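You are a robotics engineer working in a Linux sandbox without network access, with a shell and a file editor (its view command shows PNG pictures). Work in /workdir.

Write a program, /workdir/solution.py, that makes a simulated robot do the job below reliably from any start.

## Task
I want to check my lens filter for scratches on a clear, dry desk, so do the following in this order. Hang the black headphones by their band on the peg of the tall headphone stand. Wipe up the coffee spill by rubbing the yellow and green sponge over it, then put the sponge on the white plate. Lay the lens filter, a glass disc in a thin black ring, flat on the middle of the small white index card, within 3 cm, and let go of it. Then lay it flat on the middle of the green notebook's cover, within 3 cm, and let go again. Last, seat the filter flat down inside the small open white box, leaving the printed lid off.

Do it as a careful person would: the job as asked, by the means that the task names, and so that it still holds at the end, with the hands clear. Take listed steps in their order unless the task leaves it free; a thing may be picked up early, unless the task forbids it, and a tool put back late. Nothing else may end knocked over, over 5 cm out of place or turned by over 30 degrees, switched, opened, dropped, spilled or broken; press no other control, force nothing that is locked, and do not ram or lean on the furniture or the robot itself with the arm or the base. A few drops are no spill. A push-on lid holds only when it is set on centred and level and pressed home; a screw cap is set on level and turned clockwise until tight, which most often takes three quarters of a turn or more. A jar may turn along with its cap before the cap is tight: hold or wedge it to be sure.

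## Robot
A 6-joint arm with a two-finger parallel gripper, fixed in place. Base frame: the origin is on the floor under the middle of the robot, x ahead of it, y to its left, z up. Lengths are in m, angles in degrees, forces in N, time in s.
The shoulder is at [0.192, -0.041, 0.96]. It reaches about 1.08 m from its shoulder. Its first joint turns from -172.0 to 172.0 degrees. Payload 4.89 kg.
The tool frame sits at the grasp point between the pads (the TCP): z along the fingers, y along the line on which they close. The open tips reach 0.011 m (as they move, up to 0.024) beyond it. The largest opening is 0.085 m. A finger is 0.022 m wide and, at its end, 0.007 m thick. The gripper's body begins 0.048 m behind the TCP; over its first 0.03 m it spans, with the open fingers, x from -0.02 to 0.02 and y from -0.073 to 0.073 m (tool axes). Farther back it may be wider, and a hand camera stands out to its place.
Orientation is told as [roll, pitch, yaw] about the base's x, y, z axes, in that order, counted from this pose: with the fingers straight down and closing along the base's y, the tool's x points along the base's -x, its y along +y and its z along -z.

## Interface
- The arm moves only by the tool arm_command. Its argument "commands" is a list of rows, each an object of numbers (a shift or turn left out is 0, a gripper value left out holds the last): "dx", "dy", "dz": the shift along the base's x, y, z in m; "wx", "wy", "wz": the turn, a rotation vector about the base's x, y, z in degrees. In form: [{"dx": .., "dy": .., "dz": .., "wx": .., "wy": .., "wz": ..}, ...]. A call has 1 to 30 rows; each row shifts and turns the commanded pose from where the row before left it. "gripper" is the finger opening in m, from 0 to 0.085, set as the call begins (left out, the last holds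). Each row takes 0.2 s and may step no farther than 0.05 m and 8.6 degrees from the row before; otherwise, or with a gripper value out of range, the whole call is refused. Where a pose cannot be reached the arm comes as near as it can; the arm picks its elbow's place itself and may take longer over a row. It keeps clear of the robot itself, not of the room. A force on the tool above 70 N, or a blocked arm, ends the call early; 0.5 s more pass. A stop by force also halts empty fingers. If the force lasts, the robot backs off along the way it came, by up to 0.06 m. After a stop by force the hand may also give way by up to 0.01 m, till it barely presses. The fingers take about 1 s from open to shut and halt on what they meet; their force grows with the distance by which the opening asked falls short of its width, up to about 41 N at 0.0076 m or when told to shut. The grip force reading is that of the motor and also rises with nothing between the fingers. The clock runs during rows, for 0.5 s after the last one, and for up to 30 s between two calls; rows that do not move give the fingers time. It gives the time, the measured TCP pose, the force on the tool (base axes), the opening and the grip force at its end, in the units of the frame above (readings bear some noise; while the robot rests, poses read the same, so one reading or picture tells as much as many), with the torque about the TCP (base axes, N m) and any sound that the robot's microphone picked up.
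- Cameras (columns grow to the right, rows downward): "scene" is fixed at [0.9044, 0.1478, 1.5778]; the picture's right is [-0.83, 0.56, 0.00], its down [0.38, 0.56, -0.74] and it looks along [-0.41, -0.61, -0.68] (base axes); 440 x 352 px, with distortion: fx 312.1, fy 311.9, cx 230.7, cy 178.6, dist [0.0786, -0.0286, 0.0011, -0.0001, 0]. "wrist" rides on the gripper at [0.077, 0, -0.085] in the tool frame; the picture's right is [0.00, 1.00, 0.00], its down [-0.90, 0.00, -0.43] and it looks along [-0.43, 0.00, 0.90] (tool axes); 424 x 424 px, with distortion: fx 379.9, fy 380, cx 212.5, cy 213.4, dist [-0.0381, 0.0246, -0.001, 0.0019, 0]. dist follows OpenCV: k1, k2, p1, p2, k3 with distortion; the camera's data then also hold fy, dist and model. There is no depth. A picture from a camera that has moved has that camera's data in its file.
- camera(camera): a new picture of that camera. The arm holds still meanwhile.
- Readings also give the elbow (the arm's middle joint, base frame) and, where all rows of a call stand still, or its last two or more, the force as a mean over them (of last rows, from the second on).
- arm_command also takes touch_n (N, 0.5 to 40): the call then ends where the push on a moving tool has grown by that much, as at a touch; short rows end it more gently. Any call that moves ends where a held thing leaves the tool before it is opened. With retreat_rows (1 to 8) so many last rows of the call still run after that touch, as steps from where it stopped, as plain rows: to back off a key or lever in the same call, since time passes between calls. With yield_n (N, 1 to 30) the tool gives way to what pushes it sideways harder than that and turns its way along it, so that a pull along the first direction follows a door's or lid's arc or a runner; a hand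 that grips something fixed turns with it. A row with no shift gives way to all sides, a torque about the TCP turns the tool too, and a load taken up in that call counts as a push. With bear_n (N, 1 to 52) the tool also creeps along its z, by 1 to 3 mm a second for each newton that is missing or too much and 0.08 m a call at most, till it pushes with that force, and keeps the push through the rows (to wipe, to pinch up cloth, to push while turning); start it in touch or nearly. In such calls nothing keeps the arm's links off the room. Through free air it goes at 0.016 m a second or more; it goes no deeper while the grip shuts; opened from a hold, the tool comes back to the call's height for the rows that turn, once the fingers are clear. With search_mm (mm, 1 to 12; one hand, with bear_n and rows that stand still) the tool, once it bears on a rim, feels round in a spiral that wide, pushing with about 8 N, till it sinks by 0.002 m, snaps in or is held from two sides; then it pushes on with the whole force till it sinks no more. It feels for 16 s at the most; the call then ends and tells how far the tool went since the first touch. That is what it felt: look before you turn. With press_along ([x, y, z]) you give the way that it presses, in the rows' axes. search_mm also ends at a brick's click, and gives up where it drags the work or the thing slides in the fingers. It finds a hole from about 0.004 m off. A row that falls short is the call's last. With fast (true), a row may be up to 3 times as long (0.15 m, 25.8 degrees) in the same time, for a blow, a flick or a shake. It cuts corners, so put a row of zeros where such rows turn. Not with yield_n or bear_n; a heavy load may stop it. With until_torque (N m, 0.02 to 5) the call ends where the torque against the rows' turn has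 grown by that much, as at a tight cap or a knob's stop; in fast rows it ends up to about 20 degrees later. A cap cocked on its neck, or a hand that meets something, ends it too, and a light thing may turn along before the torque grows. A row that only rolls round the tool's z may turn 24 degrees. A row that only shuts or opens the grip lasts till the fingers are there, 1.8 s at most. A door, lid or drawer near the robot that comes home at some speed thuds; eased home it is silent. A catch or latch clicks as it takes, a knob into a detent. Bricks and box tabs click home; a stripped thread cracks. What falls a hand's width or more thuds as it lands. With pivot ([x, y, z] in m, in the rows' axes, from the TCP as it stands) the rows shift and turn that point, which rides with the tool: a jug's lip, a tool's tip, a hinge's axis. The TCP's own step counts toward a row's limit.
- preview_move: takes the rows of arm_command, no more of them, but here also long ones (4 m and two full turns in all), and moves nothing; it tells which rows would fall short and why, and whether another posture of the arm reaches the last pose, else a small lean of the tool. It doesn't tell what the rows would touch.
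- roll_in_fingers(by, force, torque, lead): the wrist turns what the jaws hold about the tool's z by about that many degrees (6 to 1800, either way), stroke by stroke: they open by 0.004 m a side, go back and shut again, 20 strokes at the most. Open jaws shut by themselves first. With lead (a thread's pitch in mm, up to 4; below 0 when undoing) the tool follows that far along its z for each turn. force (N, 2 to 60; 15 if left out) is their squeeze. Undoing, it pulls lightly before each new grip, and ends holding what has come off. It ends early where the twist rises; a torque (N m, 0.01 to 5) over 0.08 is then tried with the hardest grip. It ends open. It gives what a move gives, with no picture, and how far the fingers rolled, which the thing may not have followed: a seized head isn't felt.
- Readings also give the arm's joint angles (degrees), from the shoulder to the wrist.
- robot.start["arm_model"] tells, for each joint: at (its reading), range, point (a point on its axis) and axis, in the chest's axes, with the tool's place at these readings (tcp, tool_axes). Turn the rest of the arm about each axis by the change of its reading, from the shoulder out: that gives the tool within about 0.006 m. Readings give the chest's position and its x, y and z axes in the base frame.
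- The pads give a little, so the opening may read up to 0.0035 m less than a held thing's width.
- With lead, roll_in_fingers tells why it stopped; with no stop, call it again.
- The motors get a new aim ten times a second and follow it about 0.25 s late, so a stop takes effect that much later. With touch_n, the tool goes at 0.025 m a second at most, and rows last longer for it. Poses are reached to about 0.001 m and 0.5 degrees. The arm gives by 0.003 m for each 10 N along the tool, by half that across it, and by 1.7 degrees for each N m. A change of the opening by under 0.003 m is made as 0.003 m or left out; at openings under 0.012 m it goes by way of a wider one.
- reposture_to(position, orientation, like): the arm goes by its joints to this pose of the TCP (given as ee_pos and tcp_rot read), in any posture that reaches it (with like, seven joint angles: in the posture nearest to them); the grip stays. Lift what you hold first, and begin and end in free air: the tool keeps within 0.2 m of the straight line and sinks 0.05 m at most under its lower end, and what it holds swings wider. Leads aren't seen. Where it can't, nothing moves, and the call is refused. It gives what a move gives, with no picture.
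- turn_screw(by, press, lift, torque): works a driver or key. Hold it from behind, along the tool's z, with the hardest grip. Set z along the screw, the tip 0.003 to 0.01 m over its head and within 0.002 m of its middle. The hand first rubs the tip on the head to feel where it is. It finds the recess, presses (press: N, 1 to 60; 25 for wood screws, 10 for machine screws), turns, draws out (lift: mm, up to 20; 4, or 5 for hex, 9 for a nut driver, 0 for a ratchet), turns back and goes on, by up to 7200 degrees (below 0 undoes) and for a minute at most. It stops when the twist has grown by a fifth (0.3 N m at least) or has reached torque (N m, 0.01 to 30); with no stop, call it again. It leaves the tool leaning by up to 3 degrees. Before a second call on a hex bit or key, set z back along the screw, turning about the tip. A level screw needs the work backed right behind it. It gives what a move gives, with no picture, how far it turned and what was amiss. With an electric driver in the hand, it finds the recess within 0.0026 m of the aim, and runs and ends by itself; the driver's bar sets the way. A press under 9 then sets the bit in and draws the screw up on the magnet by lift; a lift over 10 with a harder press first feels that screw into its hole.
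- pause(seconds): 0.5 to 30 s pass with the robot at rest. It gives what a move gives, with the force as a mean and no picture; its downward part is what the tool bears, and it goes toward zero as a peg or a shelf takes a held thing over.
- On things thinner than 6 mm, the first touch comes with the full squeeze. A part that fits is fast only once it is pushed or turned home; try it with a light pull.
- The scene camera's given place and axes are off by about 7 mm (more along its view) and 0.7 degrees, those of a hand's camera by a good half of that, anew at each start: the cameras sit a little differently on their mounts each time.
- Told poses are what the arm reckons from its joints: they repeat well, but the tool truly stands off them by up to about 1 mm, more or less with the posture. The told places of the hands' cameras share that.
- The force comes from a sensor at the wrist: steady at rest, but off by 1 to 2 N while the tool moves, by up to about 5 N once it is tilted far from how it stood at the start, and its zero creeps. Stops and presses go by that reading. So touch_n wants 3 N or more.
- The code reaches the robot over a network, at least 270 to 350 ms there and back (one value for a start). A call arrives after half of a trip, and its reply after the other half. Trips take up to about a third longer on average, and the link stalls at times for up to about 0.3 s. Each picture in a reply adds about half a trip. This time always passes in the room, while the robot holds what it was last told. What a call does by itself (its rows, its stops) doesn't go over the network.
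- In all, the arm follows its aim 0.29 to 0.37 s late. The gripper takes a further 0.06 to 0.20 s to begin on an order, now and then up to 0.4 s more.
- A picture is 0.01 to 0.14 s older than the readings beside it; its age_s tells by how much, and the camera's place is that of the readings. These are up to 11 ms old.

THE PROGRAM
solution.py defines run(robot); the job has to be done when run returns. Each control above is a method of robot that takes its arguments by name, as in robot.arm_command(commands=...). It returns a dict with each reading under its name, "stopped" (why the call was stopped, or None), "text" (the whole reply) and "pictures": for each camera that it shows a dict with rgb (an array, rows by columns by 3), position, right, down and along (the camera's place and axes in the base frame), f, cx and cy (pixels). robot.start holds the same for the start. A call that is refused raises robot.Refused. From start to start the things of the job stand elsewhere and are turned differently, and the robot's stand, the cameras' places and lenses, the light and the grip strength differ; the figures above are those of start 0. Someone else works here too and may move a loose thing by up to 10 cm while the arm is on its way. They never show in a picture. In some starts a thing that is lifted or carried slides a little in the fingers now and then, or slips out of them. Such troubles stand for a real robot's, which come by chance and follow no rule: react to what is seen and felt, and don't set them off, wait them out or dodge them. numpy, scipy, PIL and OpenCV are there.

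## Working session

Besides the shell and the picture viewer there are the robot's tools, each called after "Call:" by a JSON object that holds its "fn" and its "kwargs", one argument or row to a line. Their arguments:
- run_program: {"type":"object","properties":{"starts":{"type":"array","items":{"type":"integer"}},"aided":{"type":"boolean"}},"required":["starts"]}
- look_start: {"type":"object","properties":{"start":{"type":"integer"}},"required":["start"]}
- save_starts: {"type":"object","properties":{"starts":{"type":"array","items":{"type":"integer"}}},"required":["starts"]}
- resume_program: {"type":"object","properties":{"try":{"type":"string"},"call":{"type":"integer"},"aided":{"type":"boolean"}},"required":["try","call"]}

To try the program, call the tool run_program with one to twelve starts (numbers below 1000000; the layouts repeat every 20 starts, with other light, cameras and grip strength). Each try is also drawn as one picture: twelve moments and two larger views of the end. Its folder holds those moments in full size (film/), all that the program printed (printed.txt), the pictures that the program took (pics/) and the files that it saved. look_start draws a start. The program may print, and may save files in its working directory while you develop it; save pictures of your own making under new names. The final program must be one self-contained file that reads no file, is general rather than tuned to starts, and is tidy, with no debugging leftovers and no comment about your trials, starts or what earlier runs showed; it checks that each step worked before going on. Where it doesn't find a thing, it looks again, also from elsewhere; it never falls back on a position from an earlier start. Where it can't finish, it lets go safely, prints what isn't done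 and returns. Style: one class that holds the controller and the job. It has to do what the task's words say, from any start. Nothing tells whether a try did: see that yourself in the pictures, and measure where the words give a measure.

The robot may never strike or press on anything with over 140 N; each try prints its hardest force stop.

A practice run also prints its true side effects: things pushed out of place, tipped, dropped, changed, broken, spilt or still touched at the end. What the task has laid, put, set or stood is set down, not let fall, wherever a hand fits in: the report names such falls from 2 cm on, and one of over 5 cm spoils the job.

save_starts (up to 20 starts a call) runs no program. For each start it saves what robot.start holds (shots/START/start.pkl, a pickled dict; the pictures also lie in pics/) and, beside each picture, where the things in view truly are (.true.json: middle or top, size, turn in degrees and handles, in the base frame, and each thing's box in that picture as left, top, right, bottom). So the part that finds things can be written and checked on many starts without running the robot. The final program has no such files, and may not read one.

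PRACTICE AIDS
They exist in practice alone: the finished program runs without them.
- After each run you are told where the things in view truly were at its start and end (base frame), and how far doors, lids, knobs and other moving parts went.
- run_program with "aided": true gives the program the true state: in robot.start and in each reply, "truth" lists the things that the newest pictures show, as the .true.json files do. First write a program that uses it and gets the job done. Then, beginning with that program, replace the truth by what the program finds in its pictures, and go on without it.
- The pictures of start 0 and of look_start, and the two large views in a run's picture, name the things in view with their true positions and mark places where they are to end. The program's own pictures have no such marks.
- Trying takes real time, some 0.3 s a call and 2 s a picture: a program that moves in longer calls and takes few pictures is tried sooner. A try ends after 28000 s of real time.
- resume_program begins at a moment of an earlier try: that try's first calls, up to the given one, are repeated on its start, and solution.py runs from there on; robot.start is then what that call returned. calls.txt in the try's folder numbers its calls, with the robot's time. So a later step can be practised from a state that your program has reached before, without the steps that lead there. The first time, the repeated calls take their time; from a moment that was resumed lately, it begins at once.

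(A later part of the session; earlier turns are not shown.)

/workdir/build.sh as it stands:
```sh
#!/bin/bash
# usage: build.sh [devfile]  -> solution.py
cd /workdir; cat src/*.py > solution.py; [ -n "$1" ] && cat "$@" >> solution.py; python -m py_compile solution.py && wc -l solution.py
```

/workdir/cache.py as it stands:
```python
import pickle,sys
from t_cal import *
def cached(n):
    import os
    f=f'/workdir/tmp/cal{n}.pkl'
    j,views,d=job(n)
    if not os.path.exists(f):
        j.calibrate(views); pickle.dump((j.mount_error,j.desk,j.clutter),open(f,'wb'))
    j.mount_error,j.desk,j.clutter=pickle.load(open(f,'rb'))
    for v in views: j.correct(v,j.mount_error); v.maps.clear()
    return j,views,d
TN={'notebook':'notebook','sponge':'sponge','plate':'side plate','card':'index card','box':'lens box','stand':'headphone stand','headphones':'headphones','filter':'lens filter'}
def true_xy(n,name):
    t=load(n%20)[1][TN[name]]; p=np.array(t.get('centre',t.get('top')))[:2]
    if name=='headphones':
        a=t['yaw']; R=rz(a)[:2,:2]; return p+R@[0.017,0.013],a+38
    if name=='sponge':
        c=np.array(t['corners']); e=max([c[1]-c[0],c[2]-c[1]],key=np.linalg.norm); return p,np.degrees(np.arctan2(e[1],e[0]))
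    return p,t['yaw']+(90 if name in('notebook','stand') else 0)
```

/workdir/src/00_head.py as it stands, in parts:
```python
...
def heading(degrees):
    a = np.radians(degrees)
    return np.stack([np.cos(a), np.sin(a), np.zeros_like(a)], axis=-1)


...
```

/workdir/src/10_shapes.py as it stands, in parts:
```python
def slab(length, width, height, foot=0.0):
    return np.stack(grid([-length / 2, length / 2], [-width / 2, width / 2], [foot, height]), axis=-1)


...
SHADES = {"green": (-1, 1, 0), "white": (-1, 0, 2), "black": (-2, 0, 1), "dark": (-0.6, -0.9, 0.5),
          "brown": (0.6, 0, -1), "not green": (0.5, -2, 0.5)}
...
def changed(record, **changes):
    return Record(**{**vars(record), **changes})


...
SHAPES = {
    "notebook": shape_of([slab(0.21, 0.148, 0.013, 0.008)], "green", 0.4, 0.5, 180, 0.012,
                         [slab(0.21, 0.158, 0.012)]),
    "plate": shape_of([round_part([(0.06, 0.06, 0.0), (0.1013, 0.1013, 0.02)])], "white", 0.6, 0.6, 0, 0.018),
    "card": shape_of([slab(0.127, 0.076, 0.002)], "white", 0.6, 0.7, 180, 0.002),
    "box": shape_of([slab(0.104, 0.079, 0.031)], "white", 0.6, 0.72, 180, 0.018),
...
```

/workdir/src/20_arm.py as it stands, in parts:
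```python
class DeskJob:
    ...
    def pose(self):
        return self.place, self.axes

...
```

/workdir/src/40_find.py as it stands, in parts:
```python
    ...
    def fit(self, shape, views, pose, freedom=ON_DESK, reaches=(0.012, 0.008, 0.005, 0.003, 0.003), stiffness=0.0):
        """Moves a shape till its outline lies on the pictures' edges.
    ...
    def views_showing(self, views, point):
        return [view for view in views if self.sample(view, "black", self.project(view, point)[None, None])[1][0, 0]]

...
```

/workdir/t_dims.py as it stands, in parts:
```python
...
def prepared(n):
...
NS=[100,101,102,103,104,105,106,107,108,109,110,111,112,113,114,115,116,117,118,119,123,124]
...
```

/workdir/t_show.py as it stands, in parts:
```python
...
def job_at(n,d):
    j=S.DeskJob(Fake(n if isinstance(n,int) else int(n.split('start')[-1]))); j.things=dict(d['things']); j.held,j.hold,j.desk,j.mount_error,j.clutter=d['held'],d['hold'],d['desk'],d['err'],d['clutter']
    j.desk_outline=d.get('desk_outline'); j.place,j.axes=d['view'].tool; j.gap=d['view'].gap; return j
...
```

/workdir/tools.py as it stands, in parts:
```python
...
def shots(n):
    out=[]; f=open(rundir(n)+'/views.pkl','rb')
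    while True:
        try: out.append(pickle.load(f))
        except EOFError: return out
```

```bash
cd /workdir; cat > t_sp.py <<'E'
from t_dims import *
from t_show import job_at
S.SHADES['lime']=(-0.5,1,-0.5); S.SHADES['lime2']=(-0.7,1,-0.3)
runs=[d for d in sorted(glob.glob('runs/0[12][579]_start*'))]
cases=collections=None; cases={'hover':[], 'close':[], 'plate':[]}
for dr in runs:
    D=shots(dr)
    for i,d in enumerate(D):
        k='hover' if d['who'].startswith('line_up<take_sponge') else 'close' if d['who'].startswith('close_on<take<take_sponge') else 'plate' if 'find<put_sponge' in d['who'] and not d['held'] else None
        if k and i+1<len(D):
            j=job_at(dr,d); T={t['name']:t for t in d['truth']}.get('sponge')
            if T: cases[k].append((j,d['view'],D[i+1]['things']['sponge'],np.array(T['centre'])))
C=[(n,*prepared(n)) for n in NS]
def test(label,sh):
    out=[]
    for k,cs in cases.items():
        F=[(j.fit(sh,[v],p),c) for j,v,p,c in cs]; s=np.array([f.support for f,c in F]); e=[np.linalg.norm((f.pose[0]-c)[:2])*1000 for f,c in F]
        out.append(f"{k} {s.mean():.2f} min {s.min():.2f} err {np.mean(e):.1f}/{max(e):.1f}")
    s=[]
    for n,j,V in C:
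        p,yaw=true_xy(n,'sponge'); pose=(np.r_[p,j.desk],rz(yaw)); s.append(j.fit(sh,j.views_showing(V,pose[0]),pose).support)
    print(label,' | '.join(out),'| survey %.2f min %.2f'%(np.mean(s),min(s)),flush=True)
sh=S.SHAPES['sponge']; test('old',sh)
def body(l,w,h,r,c):
    xy=np.vstack([S.heading(np.array([0,45,90.]))*r*[sx,sy,0]+[sx*(l/2-r),sy*(w/2-r),0] for sx in(-1,1) for sy in(-1,1)])
    return np.vstack([xy*[1-2*c/l,1-2*c/w,1],xy+S.UP*c,xy+S.UP*(h-c),xy*[1-2*c/l,1-2*c/w,1]+S.UP*h])
for shade in('lime','lime2'):
    test(shade+' box',S.changed(sh,shade=shade,contrast=.22,parts=[slab(.089,.061,.032)]))
    for a in((.09,.062,.032,.006,.001),(.091,.063,.032,.006,.002)): test(f'{shade} {a}',S.changed(sh,shade=shade,contrast=.22,parts=[body(*a)]))
E
./build.sh; python t_sp.py
```

```text
1568 solution.py
old hover 0.86 min 0.77 err 1.5/5.9 | close 0.85 min 0.62 err 1.8/9.3 | plate 0.70 min 0.60 err 1.1/2.6 | survey 0.89 min 0.77
lime box hover 0.84 min 0.68 err 2.0/4.1 | close 0.79 min 0.54 err 1.3/3.0 | plate 0.92 min 0.80 err 1.1/2.6 | survey 0.61 min 0.50
lime (0.09, 0.062, 0.032, 0.006, 0.001) hover 0.84 min 0.60 err 2.2/4.5 | close 0.79 min 0.51 err 2.2/3.8 | plate 0.95 min 0.87 err 1.1/2.6 | survey 0.61 min 0.48
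lime (0.091, 0.063, 0.032, 0.006, 0.002) hover 0.86 min 0.61 err 2.2/4.7 | close 0.79 min 0.52 err 1.7/3.3 | plate 0.95 min 0.87 err 1.1/2.5 | survey 0.61 min 0.48
lime2 box hover 0.85 min 0.59 err 3.0/6.9 | close 0.75 min 0.43 err 4.1/10.3 | plate 0.95 min 0.82 err 1.1/2.6 | survey 0.63 min 0.38
lime2 (0.09, 0.062, 0.032, 0.006, 0.001) hover 0.85 min 0.69 err 2.5/6.3 | close 0.75 min 0.49 err 4.3/10.1 | plate 0.98 min 0.92 err 1.1/2.6 | survey 0.63 min 0.24
lime2 (0.091, 0.063, 0.032, 0.006, 0.002) hover 0.87 min 0.72 err 2.9/6.5 | close 0.75 min 0.50 err 4.1/10.3 | plate 0.98 min 0.92 err 1.1/2.5 | survey 0.63 min 0.30
```

```bash
cd /workdir && ls && cat build.sh && wc -l src/*.py && cat src/00_head.py src/10_shapes.py src/20_arm.py
```

```text
__pycache__
audit.py
base.py
build.sh
cache.py
dev.py
e1.py
e2.py
e3.py
e4.py
ed.py
fake.py
fit1.py
fit2.py
hull.py
log.txt
pics
runs
shots
solution.py
src
start0
stub.py
t_ba.py
t_before.py
t_cal.py
t_crop.py
t_dbg.py
t_dbg2.py
t_dims.py
t_fil.py
t_find.py
t_fp.py
t_l2.py
t_lead.py
t_left.py
t_light.py
t_plan.py
t_ring.py
t_show.py
t_sp.py
t_spill.py
t_spill2.py
t_st.py
t_stand.py
t_stand2.py
t_sv.py
t_tf.py
t_wplan.py
tmp
tools.py
views.pkl
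#!/bin/bash
# usage: build.sh [devfile]  -> solution.py
cd /workdir; cat src/*.py > solution.py; [ -n "$1" ] && cat "$@" >> solution.py; python -m py_compile solution.py && wc -l solution.py
  136 src/00_head.py
  114 src/10_shapes.py
  204 src/20_arm.py
  106 src/30_cam.py
  116 src/35_calib.py
  247 src/40_find.py
   87 src/50_hand.py
  177 src/60_head.py
  183 src/70_wipe.py
  158 src/80_filter.py
   40 src/90_job.py
 1568 total
"""Hang up the headphones, wipe up the spill, and take the lens filter to card, notebook and box."""
import itertools
from types import SimpleNamespace as Record

import cv2
import numpy as np
from scipy.optimize import least_squares
from scipy.spatial import ConvexHull, cKDTree
from scipy.spatial.transform import Rotation

UP = np.array([0.0, 0.0, 1.0])
FINGERS_DOWN = np.diag([-1.0, 1.0, -1.0])
ROW_KEYS = ("dx", "dy", "dz", "wx", "wy", "wz")

# The arm's links (m) and the joint ranges that keep it clear of itself and its mast (degrees).
UPPER_ARM, FOREARM, SIDE_OFFSET, WRIST_LINK, TOOL_LENGTH = 0.425, 0.392, 0.134, 0.1, 0.242
JOINT_LOW = np.array([-109.5, -50.0, 12.0, -55.0, 25.0, -170.0])
JOINT_HIGH = np.array([165.0, 100.0, 156.0, 268.0, 155.0, 170.0])
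OPEN = 0.085

# The wrist camera in the tool frame: its place and its right, down and viewing axes.
CAMERA_PLACE = np.array([0.077, 0.0, -0.085])
CAMERA_AXES = np.array([[0.0, 1.0, 0.0], [-0.9027, 0.0, -0.4303], [-0.4303, 0.0, 0.9027]])

USUAL_DESK_HEIGHT = 0.75


def unit(v):
    v = np.asarray(v, float)
    return v / np.maximum(np.linalg.norm(v, axis=-1, keepdims=True), 1e-12)


def dot(a, b):
    return np.sum(a * b, axis=-1)


def turn(vector):
    """The rotation matrix of a rotation vector in degrees."""
    return Rotation.from_rotvec(np.array(vector, float), degrees=True).as_matrix()


def turn_of(matrix):
    return Rotation.from_matrix(matrix).as_rotvec(degrees=True)


def heading(degrees):
    a = np.radians(degrees)
    return np.stack([np.cos(a), np.sin(a), np.zeros_like(a)], axis=-1)


def bearing(v):
    return np.degrees(np.arctan2(v[..., 1], v[..., 0]))


def level(v):
    return np.asarray(v, float) * [1.0, 1.0, 0.0]


def axes_from(z, x):
    """Right-handed axes (as columns) with the given z, and x as near as may be to the given x."""
    z, x = np.broadcast_arrays(unit(z), np.asarray(x, float))
    x = unit(x - z * dot(x, z)[..., None])
    return np.stack([x, np.cross(z, x), z], axis=-1)


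def placed(pose, points):
    """Points given in a frame (place, axes), told in that frame's parent."""
    return np.asarray(points, float) @ pose[1].T + pose[0]


def within(pose, points):
    return (np.asarray(points, float) - pose[0]) @ pose[1]


def compose(outer, inner):
    """A pose that is given within another, told in that one's parent; either may be a stack of poses."""
    return outer[0] + (outer[1] @ np.asarray(inner[0], float)[..., None])[..., 0], outer[1] @ inner[1]


def zip_poses(poses):
    return np.array([pose[0] for pose in poses]), np.array([pose[1] for pose in poses])


def picked(poses, index):
    return poses[0][index], poses[1][index]


def inverse(pose):
    return -pose[0] @ pose[1], pose[1].T


def grid(*values):
    """All combinations of the values, one array for each argument."""
    return [g.ravel() for g in np.meshgrid(*[np.asarray(v, float) for v in values], indexing="ij")]


def thinned(points, cell):
    """One of the points for each cell that they fill."""
    return points[np.unique(np.round(points / cell), axis=0, return_index=True)[1]]


def grown(points, by):
    """The points, each with a level ring of others round it."""
    return np.vstack([points] + [points + by * heading(side) for side in np.arange(0.0, 360.0, 45.0)])


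def distances(points, others, most):
    """How far each point is from the nearest of the others, up to a limit."""
    tree = cKDTree(others, balanced_tree=False, compact_nodes=False)
    return np.minimum(tree.query(points, distance_upper_bound=most)[0], most)


def inside_by(outline, points):
    """Seen from above: how far points lie inside the convex hull of other points."""
    sides = ConvexHull(outline[:, :2]).equations
    return -np.max(points[..., :2] @ sides[:, :2].T + sides[:, 2], axis=-1)


def disc(width):
    return cv2.getStructuringElement(cv2.MORPH_ELLIPSE, (width, width))


def largest_patch(mask):
    labels = cv2.connectedComponents(np.uint8(mask))[1]
    return labels == np.bincount(labels[labels > 0]).argmax()


def raised(pose, by):
    return pose[0] + by * UP, pose[1]


def backed(pose, by):
    """A tool pose drawn back along the fingers."""
    return pose[0] - by * pose[1][..., 2], pose[1]


def slab(length, width, height, foot=0.0):
    return np.stack(grid([-length / 2, length / 2], [-width / 2, width / 2], [foot, height]), axis=-1)


def round_part(rings, axes=np.eye(3), centre=(0.0, 0.0, 0.0)):
    """The corners of a convex body of elliptic rings, each given as two radii and a place along z."""
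    circle = heading(np.arange(0.0, 360.0, 15.0))
    return np.vstack([circle * [a, b, 0] + z * UP for a, b, z in rings]) @ axes.T + centre


def band_point(angle):
    """The middle of the lying headphones' band, and its direction, at an angle from its crown."""
    def point(a):
        return heading(a) * np.interp(a, *BAND[:, [0, 1]].T)[..., None] + UP * np.interp(a, *BAND[:, [0, 2]].T)[..., None]
    angle = np.asarray(angle, float)
    return point(angle), unit(point(angle + 8) - point(angle - 8))


def cup_pose(cup):
    """An ear cup's middle and its axes: x along its length, y up, z through its faces."""
    return cup[:3], turn(UP * cup[3]) @ turn([90, 0, 0])


def headphone_parts():
    parts = []
    for first, last, steps, thickness, width in BAND_SECTIONS:
        middle, along = band_point(np.linspace(first, last, steps + 1))
        across = unit(np.cross(along, UP))
        corners = np.stack([middle + across * thickness * a + np.cross(across, along) * width * b
                            for a in (-0.5, 0.5) for b in (-0.5, 0.5)], axis=1)
        parts += [np.vstack(corners[i:i + 2]) for i in range(steps)]
    for cup in CUPS:
        rings = [(0.056 * size, 0.0425 * size, -np.sign(cup[1]) * out)
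                 for size, out in ((0.88, -0.0207), (1.0, -0.016), (1.0, 0.0097), (0.69, 0.0207))]
        parts.append(round_part(rings, cup_pose(cup)[1], cup[:3]))
    return parts


# The lying headphones, x toward the band's crown. Band: angle, radius and height of its middle line;
# its bare and padded sections: angles, pieces, thickness and width; cups: middle and heading;
# crown: the place that rests on the peg, with x upward when they hang and z across the band.
BAND = np.array([[-95, 0.090, 0.044], [-70, 0.093, 0.037], [-50, 0.086, 0.028], [-20, 0.084, 0.018],
                 [0, 0.082, 0.015], [20, 0.078, 0.016], [45, 0.074, 0.022], [65, 0.073, 0.030], [95, 0.092, 0.036]])
BAND_SECTIONS = [(-92, -53, 3, 0.004, 0.025), (-53, 64, 9, 0.0155, 0.03), (64, 92, 3, 0.004, 0.025)]
CUPS = np.array([[-0.047, -0.056, 0.0426, -21.3], [-0.0556, 0.0574, 0.0417, 13.6]])
CROWN = np.array([0.075, 0.0, 0.016]), turn([0, 0, 4]) @ turn([0, 12, 0])

# The stand, x from the peg's free end toward the post.
PEG_HEIGHT, PEG_RADIUS, PEG_END, POST_PLACE = 0.265, 0.011, -0.04, 0.04
ALONG_X = turn([0, 90, 0])
STAND_FOOT = round_part([(0.0633, 0.0633, 0.0), (0.0633, 0.0633, 0.01)])
STAND_POST = round_part([(0.007, 0.007, 0.01), (0.007, 0.007, 0.255)], centre=(POST_PLACE, 0, 0))
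STAND_PEG = round_part([(PEG_RADIUS, PEG_RADIUS, x) for x in (PEG_END, 0.046)], ALONG_X, UP * PEG_HEIGHT)
STAND_LIP = round_part([(0.0157, 0.0157, x) for x in (PEG_END, PEG_END + 0.003)], ALONG_X, UP * (PEG_HEIGHT + 0.002))

# Weights on the logarithms of red, green and blue that make a colour stand out from the wooden desk.
SHADES = {"green": (-1, 1, 0), "white": (-1, 0, 2), "black": (-2, 0, 1), "dark": (-0.6, -0.9, 0.5),
          "brown": (0.6, 0, -1), "not green": (0.5, -2, 0.5)}

# The small motions (m, degrees) by which a fit may move a thing that lies on the desk.
ON_DESK = np.diag([0.001] * 3 + [0.5] * 3)[[0, 1, 5]]


def skin(parts, spacing=0.01):
    """Points all over the faces of convex parts."""
    points = []
    for a, b, c in np.vstack([part[ConvexHull(part).simplices] for part in parts]):
        steps = np.linspace(0, 1, 2 + int(np.linalg.norm([b - a, c - a, c - b], axis=1).max() / spacing))
        u, v = grid(steps, steps)
        points.append((a + np.outer(u, b - a) + np.outer(v, c - a))[u + v < 1.001])
    return thinned(np.vstack(points), 0.6 * spacing)


def changed(record, **changes):
    return Record(**{**vars(record), **changes})


def shape_of(parts, shade, contrast, least, turns, height, more=()):
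    """What a thing looks like, in a frame under its middle.

    Its convex parts, their shade and its usual step at their edge, the least share of the outline that
    pictures have to bear out, the range of turns that differ, its mean height and parts of other shades.
    """
    return Record(parts=parts, shade=shade, contrast=contrast, least=least, turns=turns, height=height,
                  body=[*parts, *more], skin=skin([*parts, *more]))


SHAPES = {
    "notebook": shape_of([slab(0.21, 0.148, 0.013, 0.008)], "green", 0.4, 0.5, 180, 0.012,
                         [slab(0.21, 0.158, 0.012)]),
    "plate": shape_of([round_part([(0.06, 0.06, 0.0), (0.1013, 0.1013, 0.02)])], "white", 0.6, 0.6, 0, 0.018),
    "card": shape_of([slab(0.127, 0.076, 0.002)], "white", 0.6, 0.7, 180, 0.002),
    "box": shape_of([slab(0.104, 0.079, 0.031)], "white", 0.6, 0.72, 180, 0.018),
    "sponge": shape_of([slab(0.089, 0.061, 0.032, 0.024)], "green", 0.35, 0.6, 180, 0.03,
                       [slab(0.089, 0.061, 0.024)]),
    "stand": shape_of([STAND_FOOT, STAND_PEG, STAND_LIP], "black", 0.6, 0.55, 0, 0.008, [STAND_POST]),
    "headphones": shape_of(headphone_parts(), "black", 0.6, 0.4, 360, 0.035),
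    "filter": shape_of([round_part([(0.03, 0.03, 0.0), (0.03, 0.03, 0.007)])], "dark", 0.45, 0.7, 0, 0.004),
}
LIP = shape_of([STAND_LIP], "black", 0.6, 0.55, 0, PEG_HEIGHT)
CUP_SKIN = skin(SHAPES["headphones"].parts[-2:])
BAND_OPENING, CUP_OPENING, SPONGE_OPENING, FILTER_OPENING, LEAD_OPENING = 0.044, 0.075, 0.08, 0.075, 0.028
SPONGE_SIZE = np.array([0.089, 0.061])
CARRY_RISE = 0.12

# What other things may lie on: the half sizes of the surface, and its height over the desk.
SURFACES = {"notebook": (0.105, 0.074, 0.013), "card": (0.0635, 0.038, 0.002),
            "box": (0.049, 0.0365, 0.0035), "plate": (0.07, 0.07, 0.006)}

# The shade in which the filter's ring stands out from what lies under it, and by what step.
RING_LOOKS = {None: ("black", 0.5), "notebook": ("not green", 0.45), "card": ("dark", 0.5), "box": ("dark", 0.18),
              "plate": ("dark", 0.5)}


class DeskJob:
    """The controller and the job. A pose is a pair: a place and a matrix whose columns are axes."""

    def __init__(self, robot):
        self.robot = robot
        self.read(robot.start)
        self.shoulder = np.array(robot.start["chest position"]) + robot.start["arm_model"]["point"][0]
        self.desk = USUAL_DESK_HEIGHT
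        self.mount_error = np.zeros(6)
        self.features = self.clutter = self.desk_outline = np.zeros((0, 3))
        self.things, self.spill = {}, None
        self.held = self.hold = self.held_gap = None

    # ------------------------------------------------------------------ arm model

    def read(self, reply):
        self.reply = reply
        self.place = np.array(reply["ee_pos"], float)
        self.axes = Rotation.from_euler("xyz", reply["tcp_rot"], degrees=True).as_matrix() @ FINGERS_DOWN
        self.gap = float(reply["finger_gap"])
        self.force = np.array(reply["contact_force"], float)
        return reply

    @property
    def pose(self):
        return self.place, self.axes

    def arm_plane(self, place, along):
        """The arm's forward and left directions, and the wrist link's, for tools pointing along."""
        wrist = place - TOOL_LENGTH * along - self.shoulder
        radius = np.maximum(np.hypot(wrist[..., 0], wrist[..., 1]), SIDE_OFFSET + 1e-3)
        forward = heading(bearing(wrist) - np.degrees(np.arcsin(SIDE_OFFSET / radius)))
        left = np.cross(UP, forward)
        return forward, left, unit(np.cross(along, left))

    def posture(self, place, axes):
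        """Inverse kinematics, elbow up, for any number of tool poses; spare: degrees left to the nearest limit."""
        along, tool_x = axes[..., 2], axes[..., 0]
        forward, left, link = self.arm_plane(place, along)
        wrist = place - TOOL_LENGTH * along
        arm = wrist - WRIST_LINK * link - self.shoulder
        out, high = dot(arm, forward), arm[..., 2]
        bend = np.arccos(np.clip((out ** 2 + high ** 2 - UPPER_ARM ** 2 - FOREARM ** 2)
                                 / (2 * UPPER_ARM * FOREARM), -1, 1))
        lean = np.arctan2(out, high) - np.arctan2(FOREARM * np.sin(bend), UPPER_ARM + FOREARM * np.cos(bend))
        link_lean = (np.arctan2(dot(link, forward), link[..., 2]) + np.pi / 2) % (2 * np.pi) - np.pi / 2
        joints = np.degrees(np.stack([
            np.arctan2(forward[..., 1], forward[..., 0]), lean, bend, lean + bend + np.pi / 2 - link_lean,
            np.arccos(np.clip(dot(along, left), -1, 1)),
            np.arctan2(dot(np.cross(tool_x, link), along), -dot(tool_x, link))], axis=-1))
        past_mast = joints[..., 0] - JOINT_LOW[0] - 80 * np.maximum(0.33 - out, 0)
        spare = np.minimum(joints - JOINT_LOW, JOINT_HIGH - joints).min(axis=-1)
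        return Record(
            joints=joints, left=left, link=link, wrist=wrist,
            elbow=self.shoulder + UPPER_ARM * (np.sin(lean)[..., None] * forward + np.cos(lean)[..., None] * UP),
            forearm_end=self.shoulder + out[..., None] * forward + high[..., None] * UP,
            spare=np.min([spare, past_mast, 200 * (out - 0.12)], axis=0))

    def roll_to(self, poses):
        """How far the last joint has to turn from here to each of the tool poses."""
        return self.posture(*poses).joints[..., 5] - self.posture(*self.pose).joints[5]

    def axes_with_roll(self, place, along, roll):
        """The tool's axes when it points along and the last joint stands at roll."""
        link = self.arm_plane(place, along)[2]
        a = np.radians(roll)[..., None]
        return axes_from(along, -(link * np.cos(a) + np.cross(along, link) * np.sin(a)))

    @staticmethod
    def tip_length(gap):
        """How far the finger tips reach beyond the TCP at this opening."""
        return float(np.interp(gap, [0.0, 0.015, 0.04, 0.058, 0.067, 0.075, 0.085],
                               [0.0245, 0.0245, 0.0225, 0.0188, 0.0166, 0.0144, 0.011]))

    def hand_balls(self, gap):
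        """Balls (x, y, z, radius) in the tool frame that cover the fingers (the first six), hand and camera."""
        pairs = [(gap / 2 + 0.004, self.tip_length(gap) - 0.011, 0.011), (gap / 2 + 0.008, -0.012, 0.013),
                 (gap / 2 + 0.016, -0.036, 0.017), (0.032 + gap / 4, -0.066, 0.022)]
        return np.array([(0, side * y, z, radius) for y, z, radius in pairs for side in (-1, 1)]
                        + [(0, 0, -0.085, 0.04), (0.05, 0, -0.11, 0.025), (0.08, 0, -0.097, 0.032)])

    def arm_balls(self, arm, along):
        """Centres and radii of balls that cover the links from the elbow to the flange."""
        centres = [arm.elbow + f * (arm.forearm_end - arm.elbow) for f in (0, 0.25, 0.5, 0.7, 0.85)]
        centres += [arm.forearm_end + d * arm.left for d in (-0.015, 0.06)]
        centres += [arm.wrist - d * arm.link for d in (0.11, 0.055)]
        centres += [arm.wrist + d * along for d in (-0.02, 0.04, 0.1)]
        return np.stack(centres, axis=-2), np.array([0.06] + [0.043] * 4 + [0.056] * 3 + [0.049] * 2 + [0.043] * 2)

    def load_balls(self, name=None, hold=None):
        """Balls in the tool frame that cover a thing held in that way, or else what is held now."""
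        name, hold = (name, hold) if name else (self.held, self.hold)
        if not name:
            return None
        points = placed(hold, thinned(SHAPES[name].skin, 0.03))
        return np.c_[points, np.full(len(points), 0.004 if name == "filter" else 0.012)]

    def obstacle_points(self, skip=(), clutter=True):
        points = [placed(pose, SHAPES[name].skin) for name, pose in self.things.items()
                  if name not in skip and name != self.held]
        return np.vstack([self.clutter if clutter else np.zeros((0, 3)), *points])

    def clearance(self, place, axes, gap=None, load=None, skip=()):
        """The least distance of arm, hand and load (balls in the tool frame) from what stands about.

        It is negative for poses out of reach. Nearness to the desk does not count for the fingers.
        """
        place, axes = np.reshape(place, (-1, 3)), np.reshape(axes, (-1, 3, 3))
        arm = self.posture(place, axes)
        centres, radii = self.arm_balls(arm, axes[..., 2])
        least = np.min(centres[..., 2] - radii, axis=-1) - (self.desk + 0.02)
        balls = self.hand_balls(self.gap if gap is None else gap)
        if load is not None:
            balls = np.vstack([balls, load])
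        centres = np.concatenate([centres, place[:, None] + balls[:, :3] @ axes.transpose(0, 2, 1)], axis=1)
        radii = np.r_[radii, balls[:, 3]]
        over_desk = (centres[..., 2] - radii - self.desk)[:, len(radii) - len(balls):]
        least = np.minimum(least, np.delete(over_desk, np.s_[:6], axis=1).min(axis=1))
        points = self.obstacle_points(skip)
        if len(points):
            distance = distances(centres, points, 0.12)
            least = np.minimum(least, np.min(distance - radii, axis=-1))
        return np.minimum(least, np.where(arm.spare >= 0, 0.06, 0.01 * (arm.spare - 1)))

    # ------------------------------------------------------------------ motion

    def between(self, start, end, step, swing):
        """Poses on a straight line, the tool turning the way that its last joint allows."""
        ends = self.posture(*zip_poses([start, end])).joints
        angle = np.degrees(np.arccos(np.clip(start[1][:, 2] @ end[1][:, 2], -1, 1)))
        count = max(np.linalg.norm(end[0] - start[0]) / step, angle / swing, 1)
        while True:
            f = np.linspace(0, 1, int(np.ceil(count)) + 1)
            places = start[0] + f[:, None] * (end[0] - start[0])
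            along = unit(start[1][:, 2] + f[:, None] * (end[1][:, 2] - start[1][:, 2]))
            axes = self.axes_with_roll(places, along, ends[0, 5] + f * (ends[1, 5] - ends[0, 5]))
            largest = np.linalg.norm(turn_of(axes[1:] @ axes[:-1].transpose(0, 2, 1)), axis=-1).max()
            if largest <= swing or count > 200:
                return places[1:], axes[1:]
            count = np.ceil(count) * min(largest / swing, 2.0) + 0.5

    def through(self, poses, step=0.04, swing=7.5):
        legs = [self.between(a, b, step, swing) for a, b in zip(poses, poses[1:])]
        return np.vstack([leg[0] for leg in legs]), np.vstack([leg[1] for leg in legs])

    def command(self, rows, **options):
        """Sends rows of six numbers; tells whether they all ran."""
        for first in range(0, len(rows), 30):
            commands = [dict(zip(ROW_KEYS, map(float, row))) for row in rows[first:first + 30]]
            reply = self.read(self.robot.arm_command(commands=commands, **options))
            if self.load_is_lost() or reply["stopped"] or "out of reach" in reply["text"]:
                return False
        return True

    def follow(self, poses, step=0.04, swing=7.5, **options):
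        """Moves through the poses on straight lines; tells whether nothing stopped the arm."""
        places, axes = self.through([self.pose, *poses], step, swing)
        places, axes = np.vstack([self.place, places]), np.vstack([self.axes[None], axes])
        rows = np.hstack([np.diff(places, axis=0), turn_of(axes[1:] @ axes[:-1].transpose(0, 2, 1))])
        return self.command(rows, **options)

    def shift(self, by, step=0.02, **options):
        return self.follow([(self.place + by, self.axes)], step, **options)

    def grip(self, gap):
        self.command(np.zeros((4, 6)), gripper=float(np.clip(gap, 0.0, OPEN)))

    def leave_mast(self):
        """Swings the arm away from its mast if it stands too close to fold."""
        short = JOINT_LOW[0] + 1.5 - self.posture(*self.pose).joints[0]
        if short > 0:
            swing = turn(UP * short)
            self.follow([(self.shoulder + swing @ (self.place - self.shoulder), swing @ self.axes)], touch_n=10)

    def leeway(self, poses, gap=None, load=None, skip=()):
        """By how much the room along a way exceeds what is wanted: 3 cm, or less close to tight ends."""
        room = self.clearance(*self.through([poses[0], *poses], 0.015, 5.0), gap, load, skip)
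        easing = 0.002 * np.arange(len(room)) - 0.004
        return np.min(room - np.minimum(0.03, np.minimum(room[0] + easing, room[-1] + easing[::-1]))), room

    def route(self, start, goal, load=None, skip=()):
        """Waypoints to the goal: straight if there is room, else raised or drawn in toward the robot."""
        best = -np.inf, None
        for rise, draw_in in [(0, 0), (0.04, 0), (0, 0.08), (0.08, 0), (0.08, 0.08), (0, 0.16), (0.16, 0.08),
                              (0.08, 0.16), (0.2, 0.2), (0.3, 0.12), (0.1, 0.28), (0.3, 0.28)]:
            vias = []
            for place, axes in (start, goal):
                out = level(place - self.shoulder)
                via = place - unit(out) * np.clip(np.linalg.norm(out) - 0.4, 0, draw_in)
                via[2] = max(place[2], min(place[2] + rise, self.desk + 0.45))
                vias.append((via, axes))
            for poses in ([vias[0], goal], [vias[1], goal], [*vias, goal]) if rise or draw_in else ([goal],):
                leeway, room = self.leeway([start, *poses], load=load, skip=skip)
                if leeway >= 0 and room[-1] > 0:
                    return poses
                if leeway > best[0] and room[-1] > 0 and room.min() > min(0.012, room[0] - 0.004, room[-1] - 0.004):
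                    best = leeway, poses
        return best[1]

    def travel(self, goal, skip=(), **options):
        """Moves to a pose with whatever is held; tells whether it got there."""
        poses = self.route(self.pose, goal, self.load_balls(), skip)
        pace = (0.025, 5.0) if self.held else (0.04, 7.5)
        return poses is not None and self.follow(poses, *pace, **options)
```

```bash
cd /workdir && cat src/30_cam.py src/35_calib.py
```

```text
    # ------------------------------------------------------------------ pictures

    def view_of(self, picture):
        """A picture with its camera's geometry; a wrist picture also knows where the hand hides it."""
        view = Record(
            rgb=np.asarray(picture["rgb"]), told_place=np.array(picture["position"], float),
            told_axes=Rotation.from_matrix([picture[k] for k in ("right", "down", "along")]).as_matrix(),
            matrix=np.array([[picture["f"], 0, picture["cx"]],
                             [0, picture.get("fy", picture["f"]), picture["cy"]], [0, 0, 1.0]]),
            dist=np.array(picture.get("dist", np.zeros(5)), float), tool=self.pose, gap=self.gap,
            load=[], maps={})
        view.place, view.axes = view.told_place, view.told_axes
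        return view

    def correct(self, view, error):
        """Sets a wrist view's camera pose, given the error of the camera's mount."""
        view.place = view.told_place + error[:3] @ view.told_axes
        view.axes = Rotation.from_rotvec(error[3:]).as_matrix() @ view.told_axes
        return view

    def photograph(self):
        picture = self.robot.camera(camera="wrist")["pictures"]["wrist"]
        return self.mask_load(self.correct(self.view_of(picture), self.mount_error))

    def mask_load(self, view):
        """Tells a view what the load hides; a squeezed sponge bulges."""
        if self.held:
            bulge = 1.15 if self.held == "sponge" else 1.0
            view.load, view.maps = [placed(self.hold, bulge * part) for part in SHAPES[self.held].body], {}
        return view

    @staticmethod
    def project(view, points):
        c = (np.asarray(points, float) - view.place) @ view.axes.T
        depth = np.maximum(c[..., 2], 1e-3)
        x, y = c[..., 0] / depth, c[..., 1] / depth
        k1, k2, p1, p2, k3 = view.dist
        r2 = np.minimum(x * x + y * y, 1.0)
        gain = 1 + r2 * (k1 + r2 * (k2 + r2 * k3))
        near = r2 < 1.0
        u = x * gain + near * (2 * p1 * x * y + p2 * (r2 + 2 * x * x))
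        v = y * gain + near * (p1 * (r2 + 2 * y * y) + 2 * p2 * x * y)
        m = view.matrix
        return np.clip(np.stack([m[0, 0] * u + m[0, 2], m[1, 1] * v + m[1, 2]], axis=-1), -5e3, 5e3)

    @staticmethod
    def rays(view, pixels):
        flat = cv2.undistortPoints(np.asarray(pixels, float).reshape(-1, 1, 2), view.matrix, view.dist)[:, 0]
        return unit(np.c_[flat, np.ones(len(flat))] @ view.axes)

    def on_plane(self, view, pixels, height):
        rays = self.rays(view, pixels)
        return view.place + rays * ((height - view.place[2]) / np.minimum(rays[:, 2], -1e-3))[:, None]

    def camera_poses(self, places, target, roll, above_centre=0.0):
        """Tool poses that put the wrist camera at the places, with the target so far above its centre."""
        sight = unit(target - places)
        outward = unit(level(target - self.shoulder))
        down = axes_from(sight, outward + 0.7 * UP)
        a = np.radians(roll)[..., None]
        down = axes_from(sight, down[..., 0] * np.cos(a) + down[..., 1] * np.sin(a))[..., 0]
        b = np.radians(above_centre)
        along, down = sight * np.cos(b) + down * np.sin(b), down * np.cos(b) - sight * np.sin(b)
        axes = np.stack([np.cross(down, along), down, along], axis=-1) @ CAMERA_AXES
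        axes = axes_from(axes[..., 2], axes[..., 0])
        return places - axes @ CAMERA_PLACE, axes

    def look_from(self, places, costs, target, rolls=(0, -40, 40), above_centre=3.0):
        """A picture of the target from the cheapest of the camera places that the arm can take, or None."""
        which, roll = grid(range(len(places)), rolls)
        which = which.astype(int)
        places, axes = self.camera_poses(places[which], target, roll, above_centre)
        room = self.clearance(places, axes, load=self.load_balls())
        costs = costs[which] + np.abs(self.roll_to((places, axes))) / 900 + 10 * np.maximum(0.04 - room, 0)
        for i in [i for i in np.argsort(costs) if room[i] > 0.02][:6]:
            if self.travel((places[i], axes[i])):
                return self.photograph()
        return None

    def look_at(self, target, distance, unlike=(), slant=0.0, above_centre=3.0):
        """A picture from about that far and that slant, from a side that other views did not take."""
        slants, sides, scales = grid([0.1, 12, 24, 36, 48, 60], np.arange(0, 360, 30), [1.0, 1.25, 1.6])
        away = heading(sides) * np.sin(np.radians(slants))[:, None] + UP * np.cos(np.radians(slants))[:, None]
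        places = target + away * distance * scales[:, None]
        costs = np.abs(slants - slant) / 100 + (scales - 1) + 0.3 * np.linalg.norm(places - self.place, axis=1)
        for view in unlike:
            costs += 2 * np.maximum(0.5 - np.linalg.norm(away - unit(view.place - target), axis=1), 0)
        return self.look_from(places, costs, target, np.arange(-150, 181, 30), above_centre)

    def look_out(self, side, target, rolls=(0, -30, 30)):
        """A picture taken high up and close to the robot, as near as may be to a bearing."""
        offsets, radii = grid(np.arange(-40, 41, 4), [0.38, 0.42, 0.46])
        places = level(self.shoulder) + heading(side + offsets) * radii[:, None] + UP * (self.desk + 0.5)
        return self.look_from(places, np.abs(offsets) / 30 + radii, target, rolls)

    def survey(self, shift=0.0):
        """Pictures of the work area that the scene camera watches."""
        scene = self.view_of(self.robot.start["pictures"]["scene"])
        ahead = bearing(self.on_plane(scene, [scene.matrix[:2, 2]], self.desk)[0] - self.shoulder) + shift
        stations = [(44, 60, 0.58, 0), (34, 38, 0.54, 0), (26, 22, 0.88, -150), (14, 16, 0.52, -60), (4, 8, 0.88, 0),
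                    (0, -6, 0.52, 0), (-10, -28, 0.52, 40), (-16, -26, 0.88, 0), (-26, -44, 0.6, 0)]
        if bearing(turn(-ahead * UP) @ (self.place - self.shoulder)) < 0:
            stations.reverse()
        views = [self.look_out(ahead + side, level(self.shoulder) + heading(ahead + aim) * far + UP * self.desk,
                               (roll, roll - 20, roll + 20)) for side, aim, far, roll in stations]
        return [view for view in views if view]

    def unhidden(self, view):
        """Where a wrist picture shows neither the fingers nor what they hold."""
        if "unhidden" not in view.maps:
            tip = self.tip_length(view.gap)
            parts = [np.stack(grid([-0.012, 0.012], side * (view.gap / 2 + np.array([-0.001, out])), along), axis=-1)
                     for side in (-1, 1) for out, along in ((0.009, [-0.03, tip + 0.001]), (0.03, [-0.06, -0.016]))]
            hidden = self.silhouette(view, [placed(view.tool, part) for part in parts + view.load])
            margin = 9 if self.mount_error.any() else 27
            view.maps["unhidden"] = cv2.dilate(hidden, np.ones((margin, margin), np.uint8)) == 0
        return view.maps["unhidden"]

    def silhouette(self, view, parts):
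        mask = np.zeros(view.rgb.shape[:2], np.uint8)
        for part in parts:
            cv2.fillConvexPoly(mask, cv2.convexHull(np.int32(np.round(self.project(view, part)))), 1)
        return mask

    @staticmethod
    def crossing(place_a, rays_a, place_b, rays_b):
        """Where pairs of rays pass each other, and the angle by which they miss."""
        base, normal = place_b - place_a, np.cross(rays_a, rays_b)
        square = np.maximum(dot(normal, normal), 1e-9)
        depth_a = dot(np.cross(base, rays_b), normal) / square
        depth_b = dot(np.cross(base, rays_a), normal) / square
        points = (place_a + rays_a * depth_a[..., None] + place_b + rays_b * depth_b[..., None]) / 2
        miss = dot(base, normal) / np.sqrt(square) / np.maximum(np.hypot(depth_a, depth_b), 0.1)
        return points, np.where(np.minimum(depth_a, depth_b) > 0.12, miss, 1.0)

    def shared_features(self, views):
        """The features that two views share: each one's first view and ray (in camera axes), and its second."""
        sift, found, pairs = cv2.SIFT_create(2500, contrastThreshold=0.012), [], []
        for index, view in enumerate(views):
            grey = cv2.cvtColor(view.rgb, cv2.COLOR_RGB2GRAY)
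            points, looks = sift.detectAndCompute(grey, np.uint8(self.unhidden(view)))
            if len(points) > 10:
                found.append(Record(index=index, place=view.place, axes=view.axes,
                                    rays=self.rays(view, np.array([point.pt for point in points]) - 0.25),
                                    looks=np.sqrt(looks / looks.sum(axis=1, keepdims=True))))
        for a, b in itertools.combinations(found, 2):
            if np.linalg.norm(a.place - b.place) < 0.08:
                continue
            across = unit(np.cross(b.place - a.place, a.rays))
            likeness = np.where(np.abs(across @ b.rays.T) < 0.035, a.looks @ b.looks.T, 0)
            best, mine = likeness.argmax(axis=1), np.arange(len(a.rays))
            second, first = np.sqrt(np.maximum(1 - np.partition(likeness, -2, axis=1)[:, -2:], 0)).T
            good = (first < 0.78 * second) & (first < 0.36) & (likeness.argmax(axis=0)[best] == mine)
            good &= np.abs(self.crossing(a.place, a.rays, b.place, b.rays[best])[1]) < 0.03
            if good.sum() >= 6:
                pairs.append((np.full(good.sum(), a.index), a.rays[good] @ a.axes.T,
                              np.full(good.sum(), b.index), b.rays[best[good]] @ b.axes.T))
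        if not pairs:
            raise RuntimeError("the pictures of the desk have nothing in common")
        return [np.concatenate(column) for column in zip(*pairs)]

    def calibrate(self, views):
        """Finds the wrist camera's true mount, the desk's height and the places of features.

        Last, each view may shift and turn a little by itself, as the arm's told poses are not exact.
        """
        matches = self.shared_features(views)
        told_places, told_axes = zip_poses([(view.told_place, view.told_axes) for view in views])
        some, on_desk = slice(None, None, len(matches[0]) // 3000 + 1), np.zeros(len(matches[0]), bool)

        def cloud(errors, chosen):
            errors = np.broadcast_to(errors, (len(views), 6))
            places = told_places + (errors[:, None, :3] @ told_axes)[:, 0]
            axes = Rotation.from_rotvec(np.array(errors[:, 3:])).as_matrix() @ told_axes
            a, rays_a, b, rays_b = [column[chosen] for column in matches]
            return self.crossing(places[a], (rays_a[:, None] @ axes[a])[:, 0],
                                 places[b], (rays_b[:, None] @ axes[b])[:, 0])

        def misfits(errors, desk):
            points, miss = cloud(errors, some)
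            return np.r_[miss / 0.001, (points[on_desk[some], 2] - desk) / 0.002]

        x = np.r_[self.mount_error, self.desk]
        for softness in (4.0, 1.0, 1.0):
            x = least_squares(lambda x: np.r_[misfits(x[:6], x[6]), x[:6] / np.repeat([0.004, 0.008], 3)], x,
                              loss="cauchy", f_scale=softness, x_scale=0.005).x
            points, miss = cloud(x[:6], slice(None))
            heights = np.sort(points[(np.abs(miss) < 0.003) & (np.abs(points[:, 2] - self.desk) < 0.25), 2])
            if len(heights) < 20:
                raise RuntimeError("no desk top was seen")
            x[6] = heights[np.argmax(np.searchsorted(heights, heights + 0.006) - np.arange(len(heights)))] + 0.003
            on_desk = (np.abs(points[:, 2] - x[6]) < 0.005) & (np.abs(miss) < 0.003)
        self.mount_error, self.desk = x[:6], float(np.median(points[on_desk, 2]))

        def errors_of(own):
            return self.mount_error + own.reshape(-1, 6) * np.repeat([0.0004, 0.001], 3)

        on_desk = np.abs(points[:, 2] - self.desk) < 0.02
        errors = errors_of(least_squares(lambda own: np.r_[misfits(errors_of(own), self.desk), own],
                                         np.zeros(6 * len(views)), loss="soft_l1", max_nfev=8).x)
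        for view, error in zip(views, errors):
            self.correct(view, error).maps.clear()
        points, miss = cloud(errors, slice(None))
        self.features = points[np.abs(miss) < 0.002]

    def map_clutter(self):
        """Keeps as obstacles the features over the desk that belong to no known thing.

        Tall clutter is taken to go on upward, since pictures seldom show all of it.
        """
        points = thinned(self.features, 0.004)
        points = points[distances(points, self.obstacle_points(clutter=False), 0.03) > 0.02]
        low = points[(points[:, 2] > self.desk + 0.012) & (points[:, 2] < self.desk + 0.13)]
        low = low[cKDTree(low).query_ball_point(low, 0.03, return_length=True) >= 4]
        low = low[inside_by(placed(self.things["headphones"], SHAPES["headphones"].skin), low) < 0]
        tall = level(points[points[:, 2] >= self.desk + 0.13])
        tall = thinned(tall[cKDTree(tall).query_ball_point(tall, 0.02, return_length=True) >= 5], 0.012)
        self.clutter = np.vstack([low] + [tall + UP * (self.desk + h) for h in np.arange(0.135, 0.55, 0.02)])
        flat = thinned(self.features[np.abs(self.features[:, 2] - self.desk) < 0.004], 0.004)
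        flat = np.vstack([flat[cKDTree(flat).query_ball_point(flat, 0.03, return_length=True) >= 4],
                          self.obstacle_points(clutter=False)])
        self.desk_outline = flat[ConvexHull(flat[:, :2]).vertices]
```

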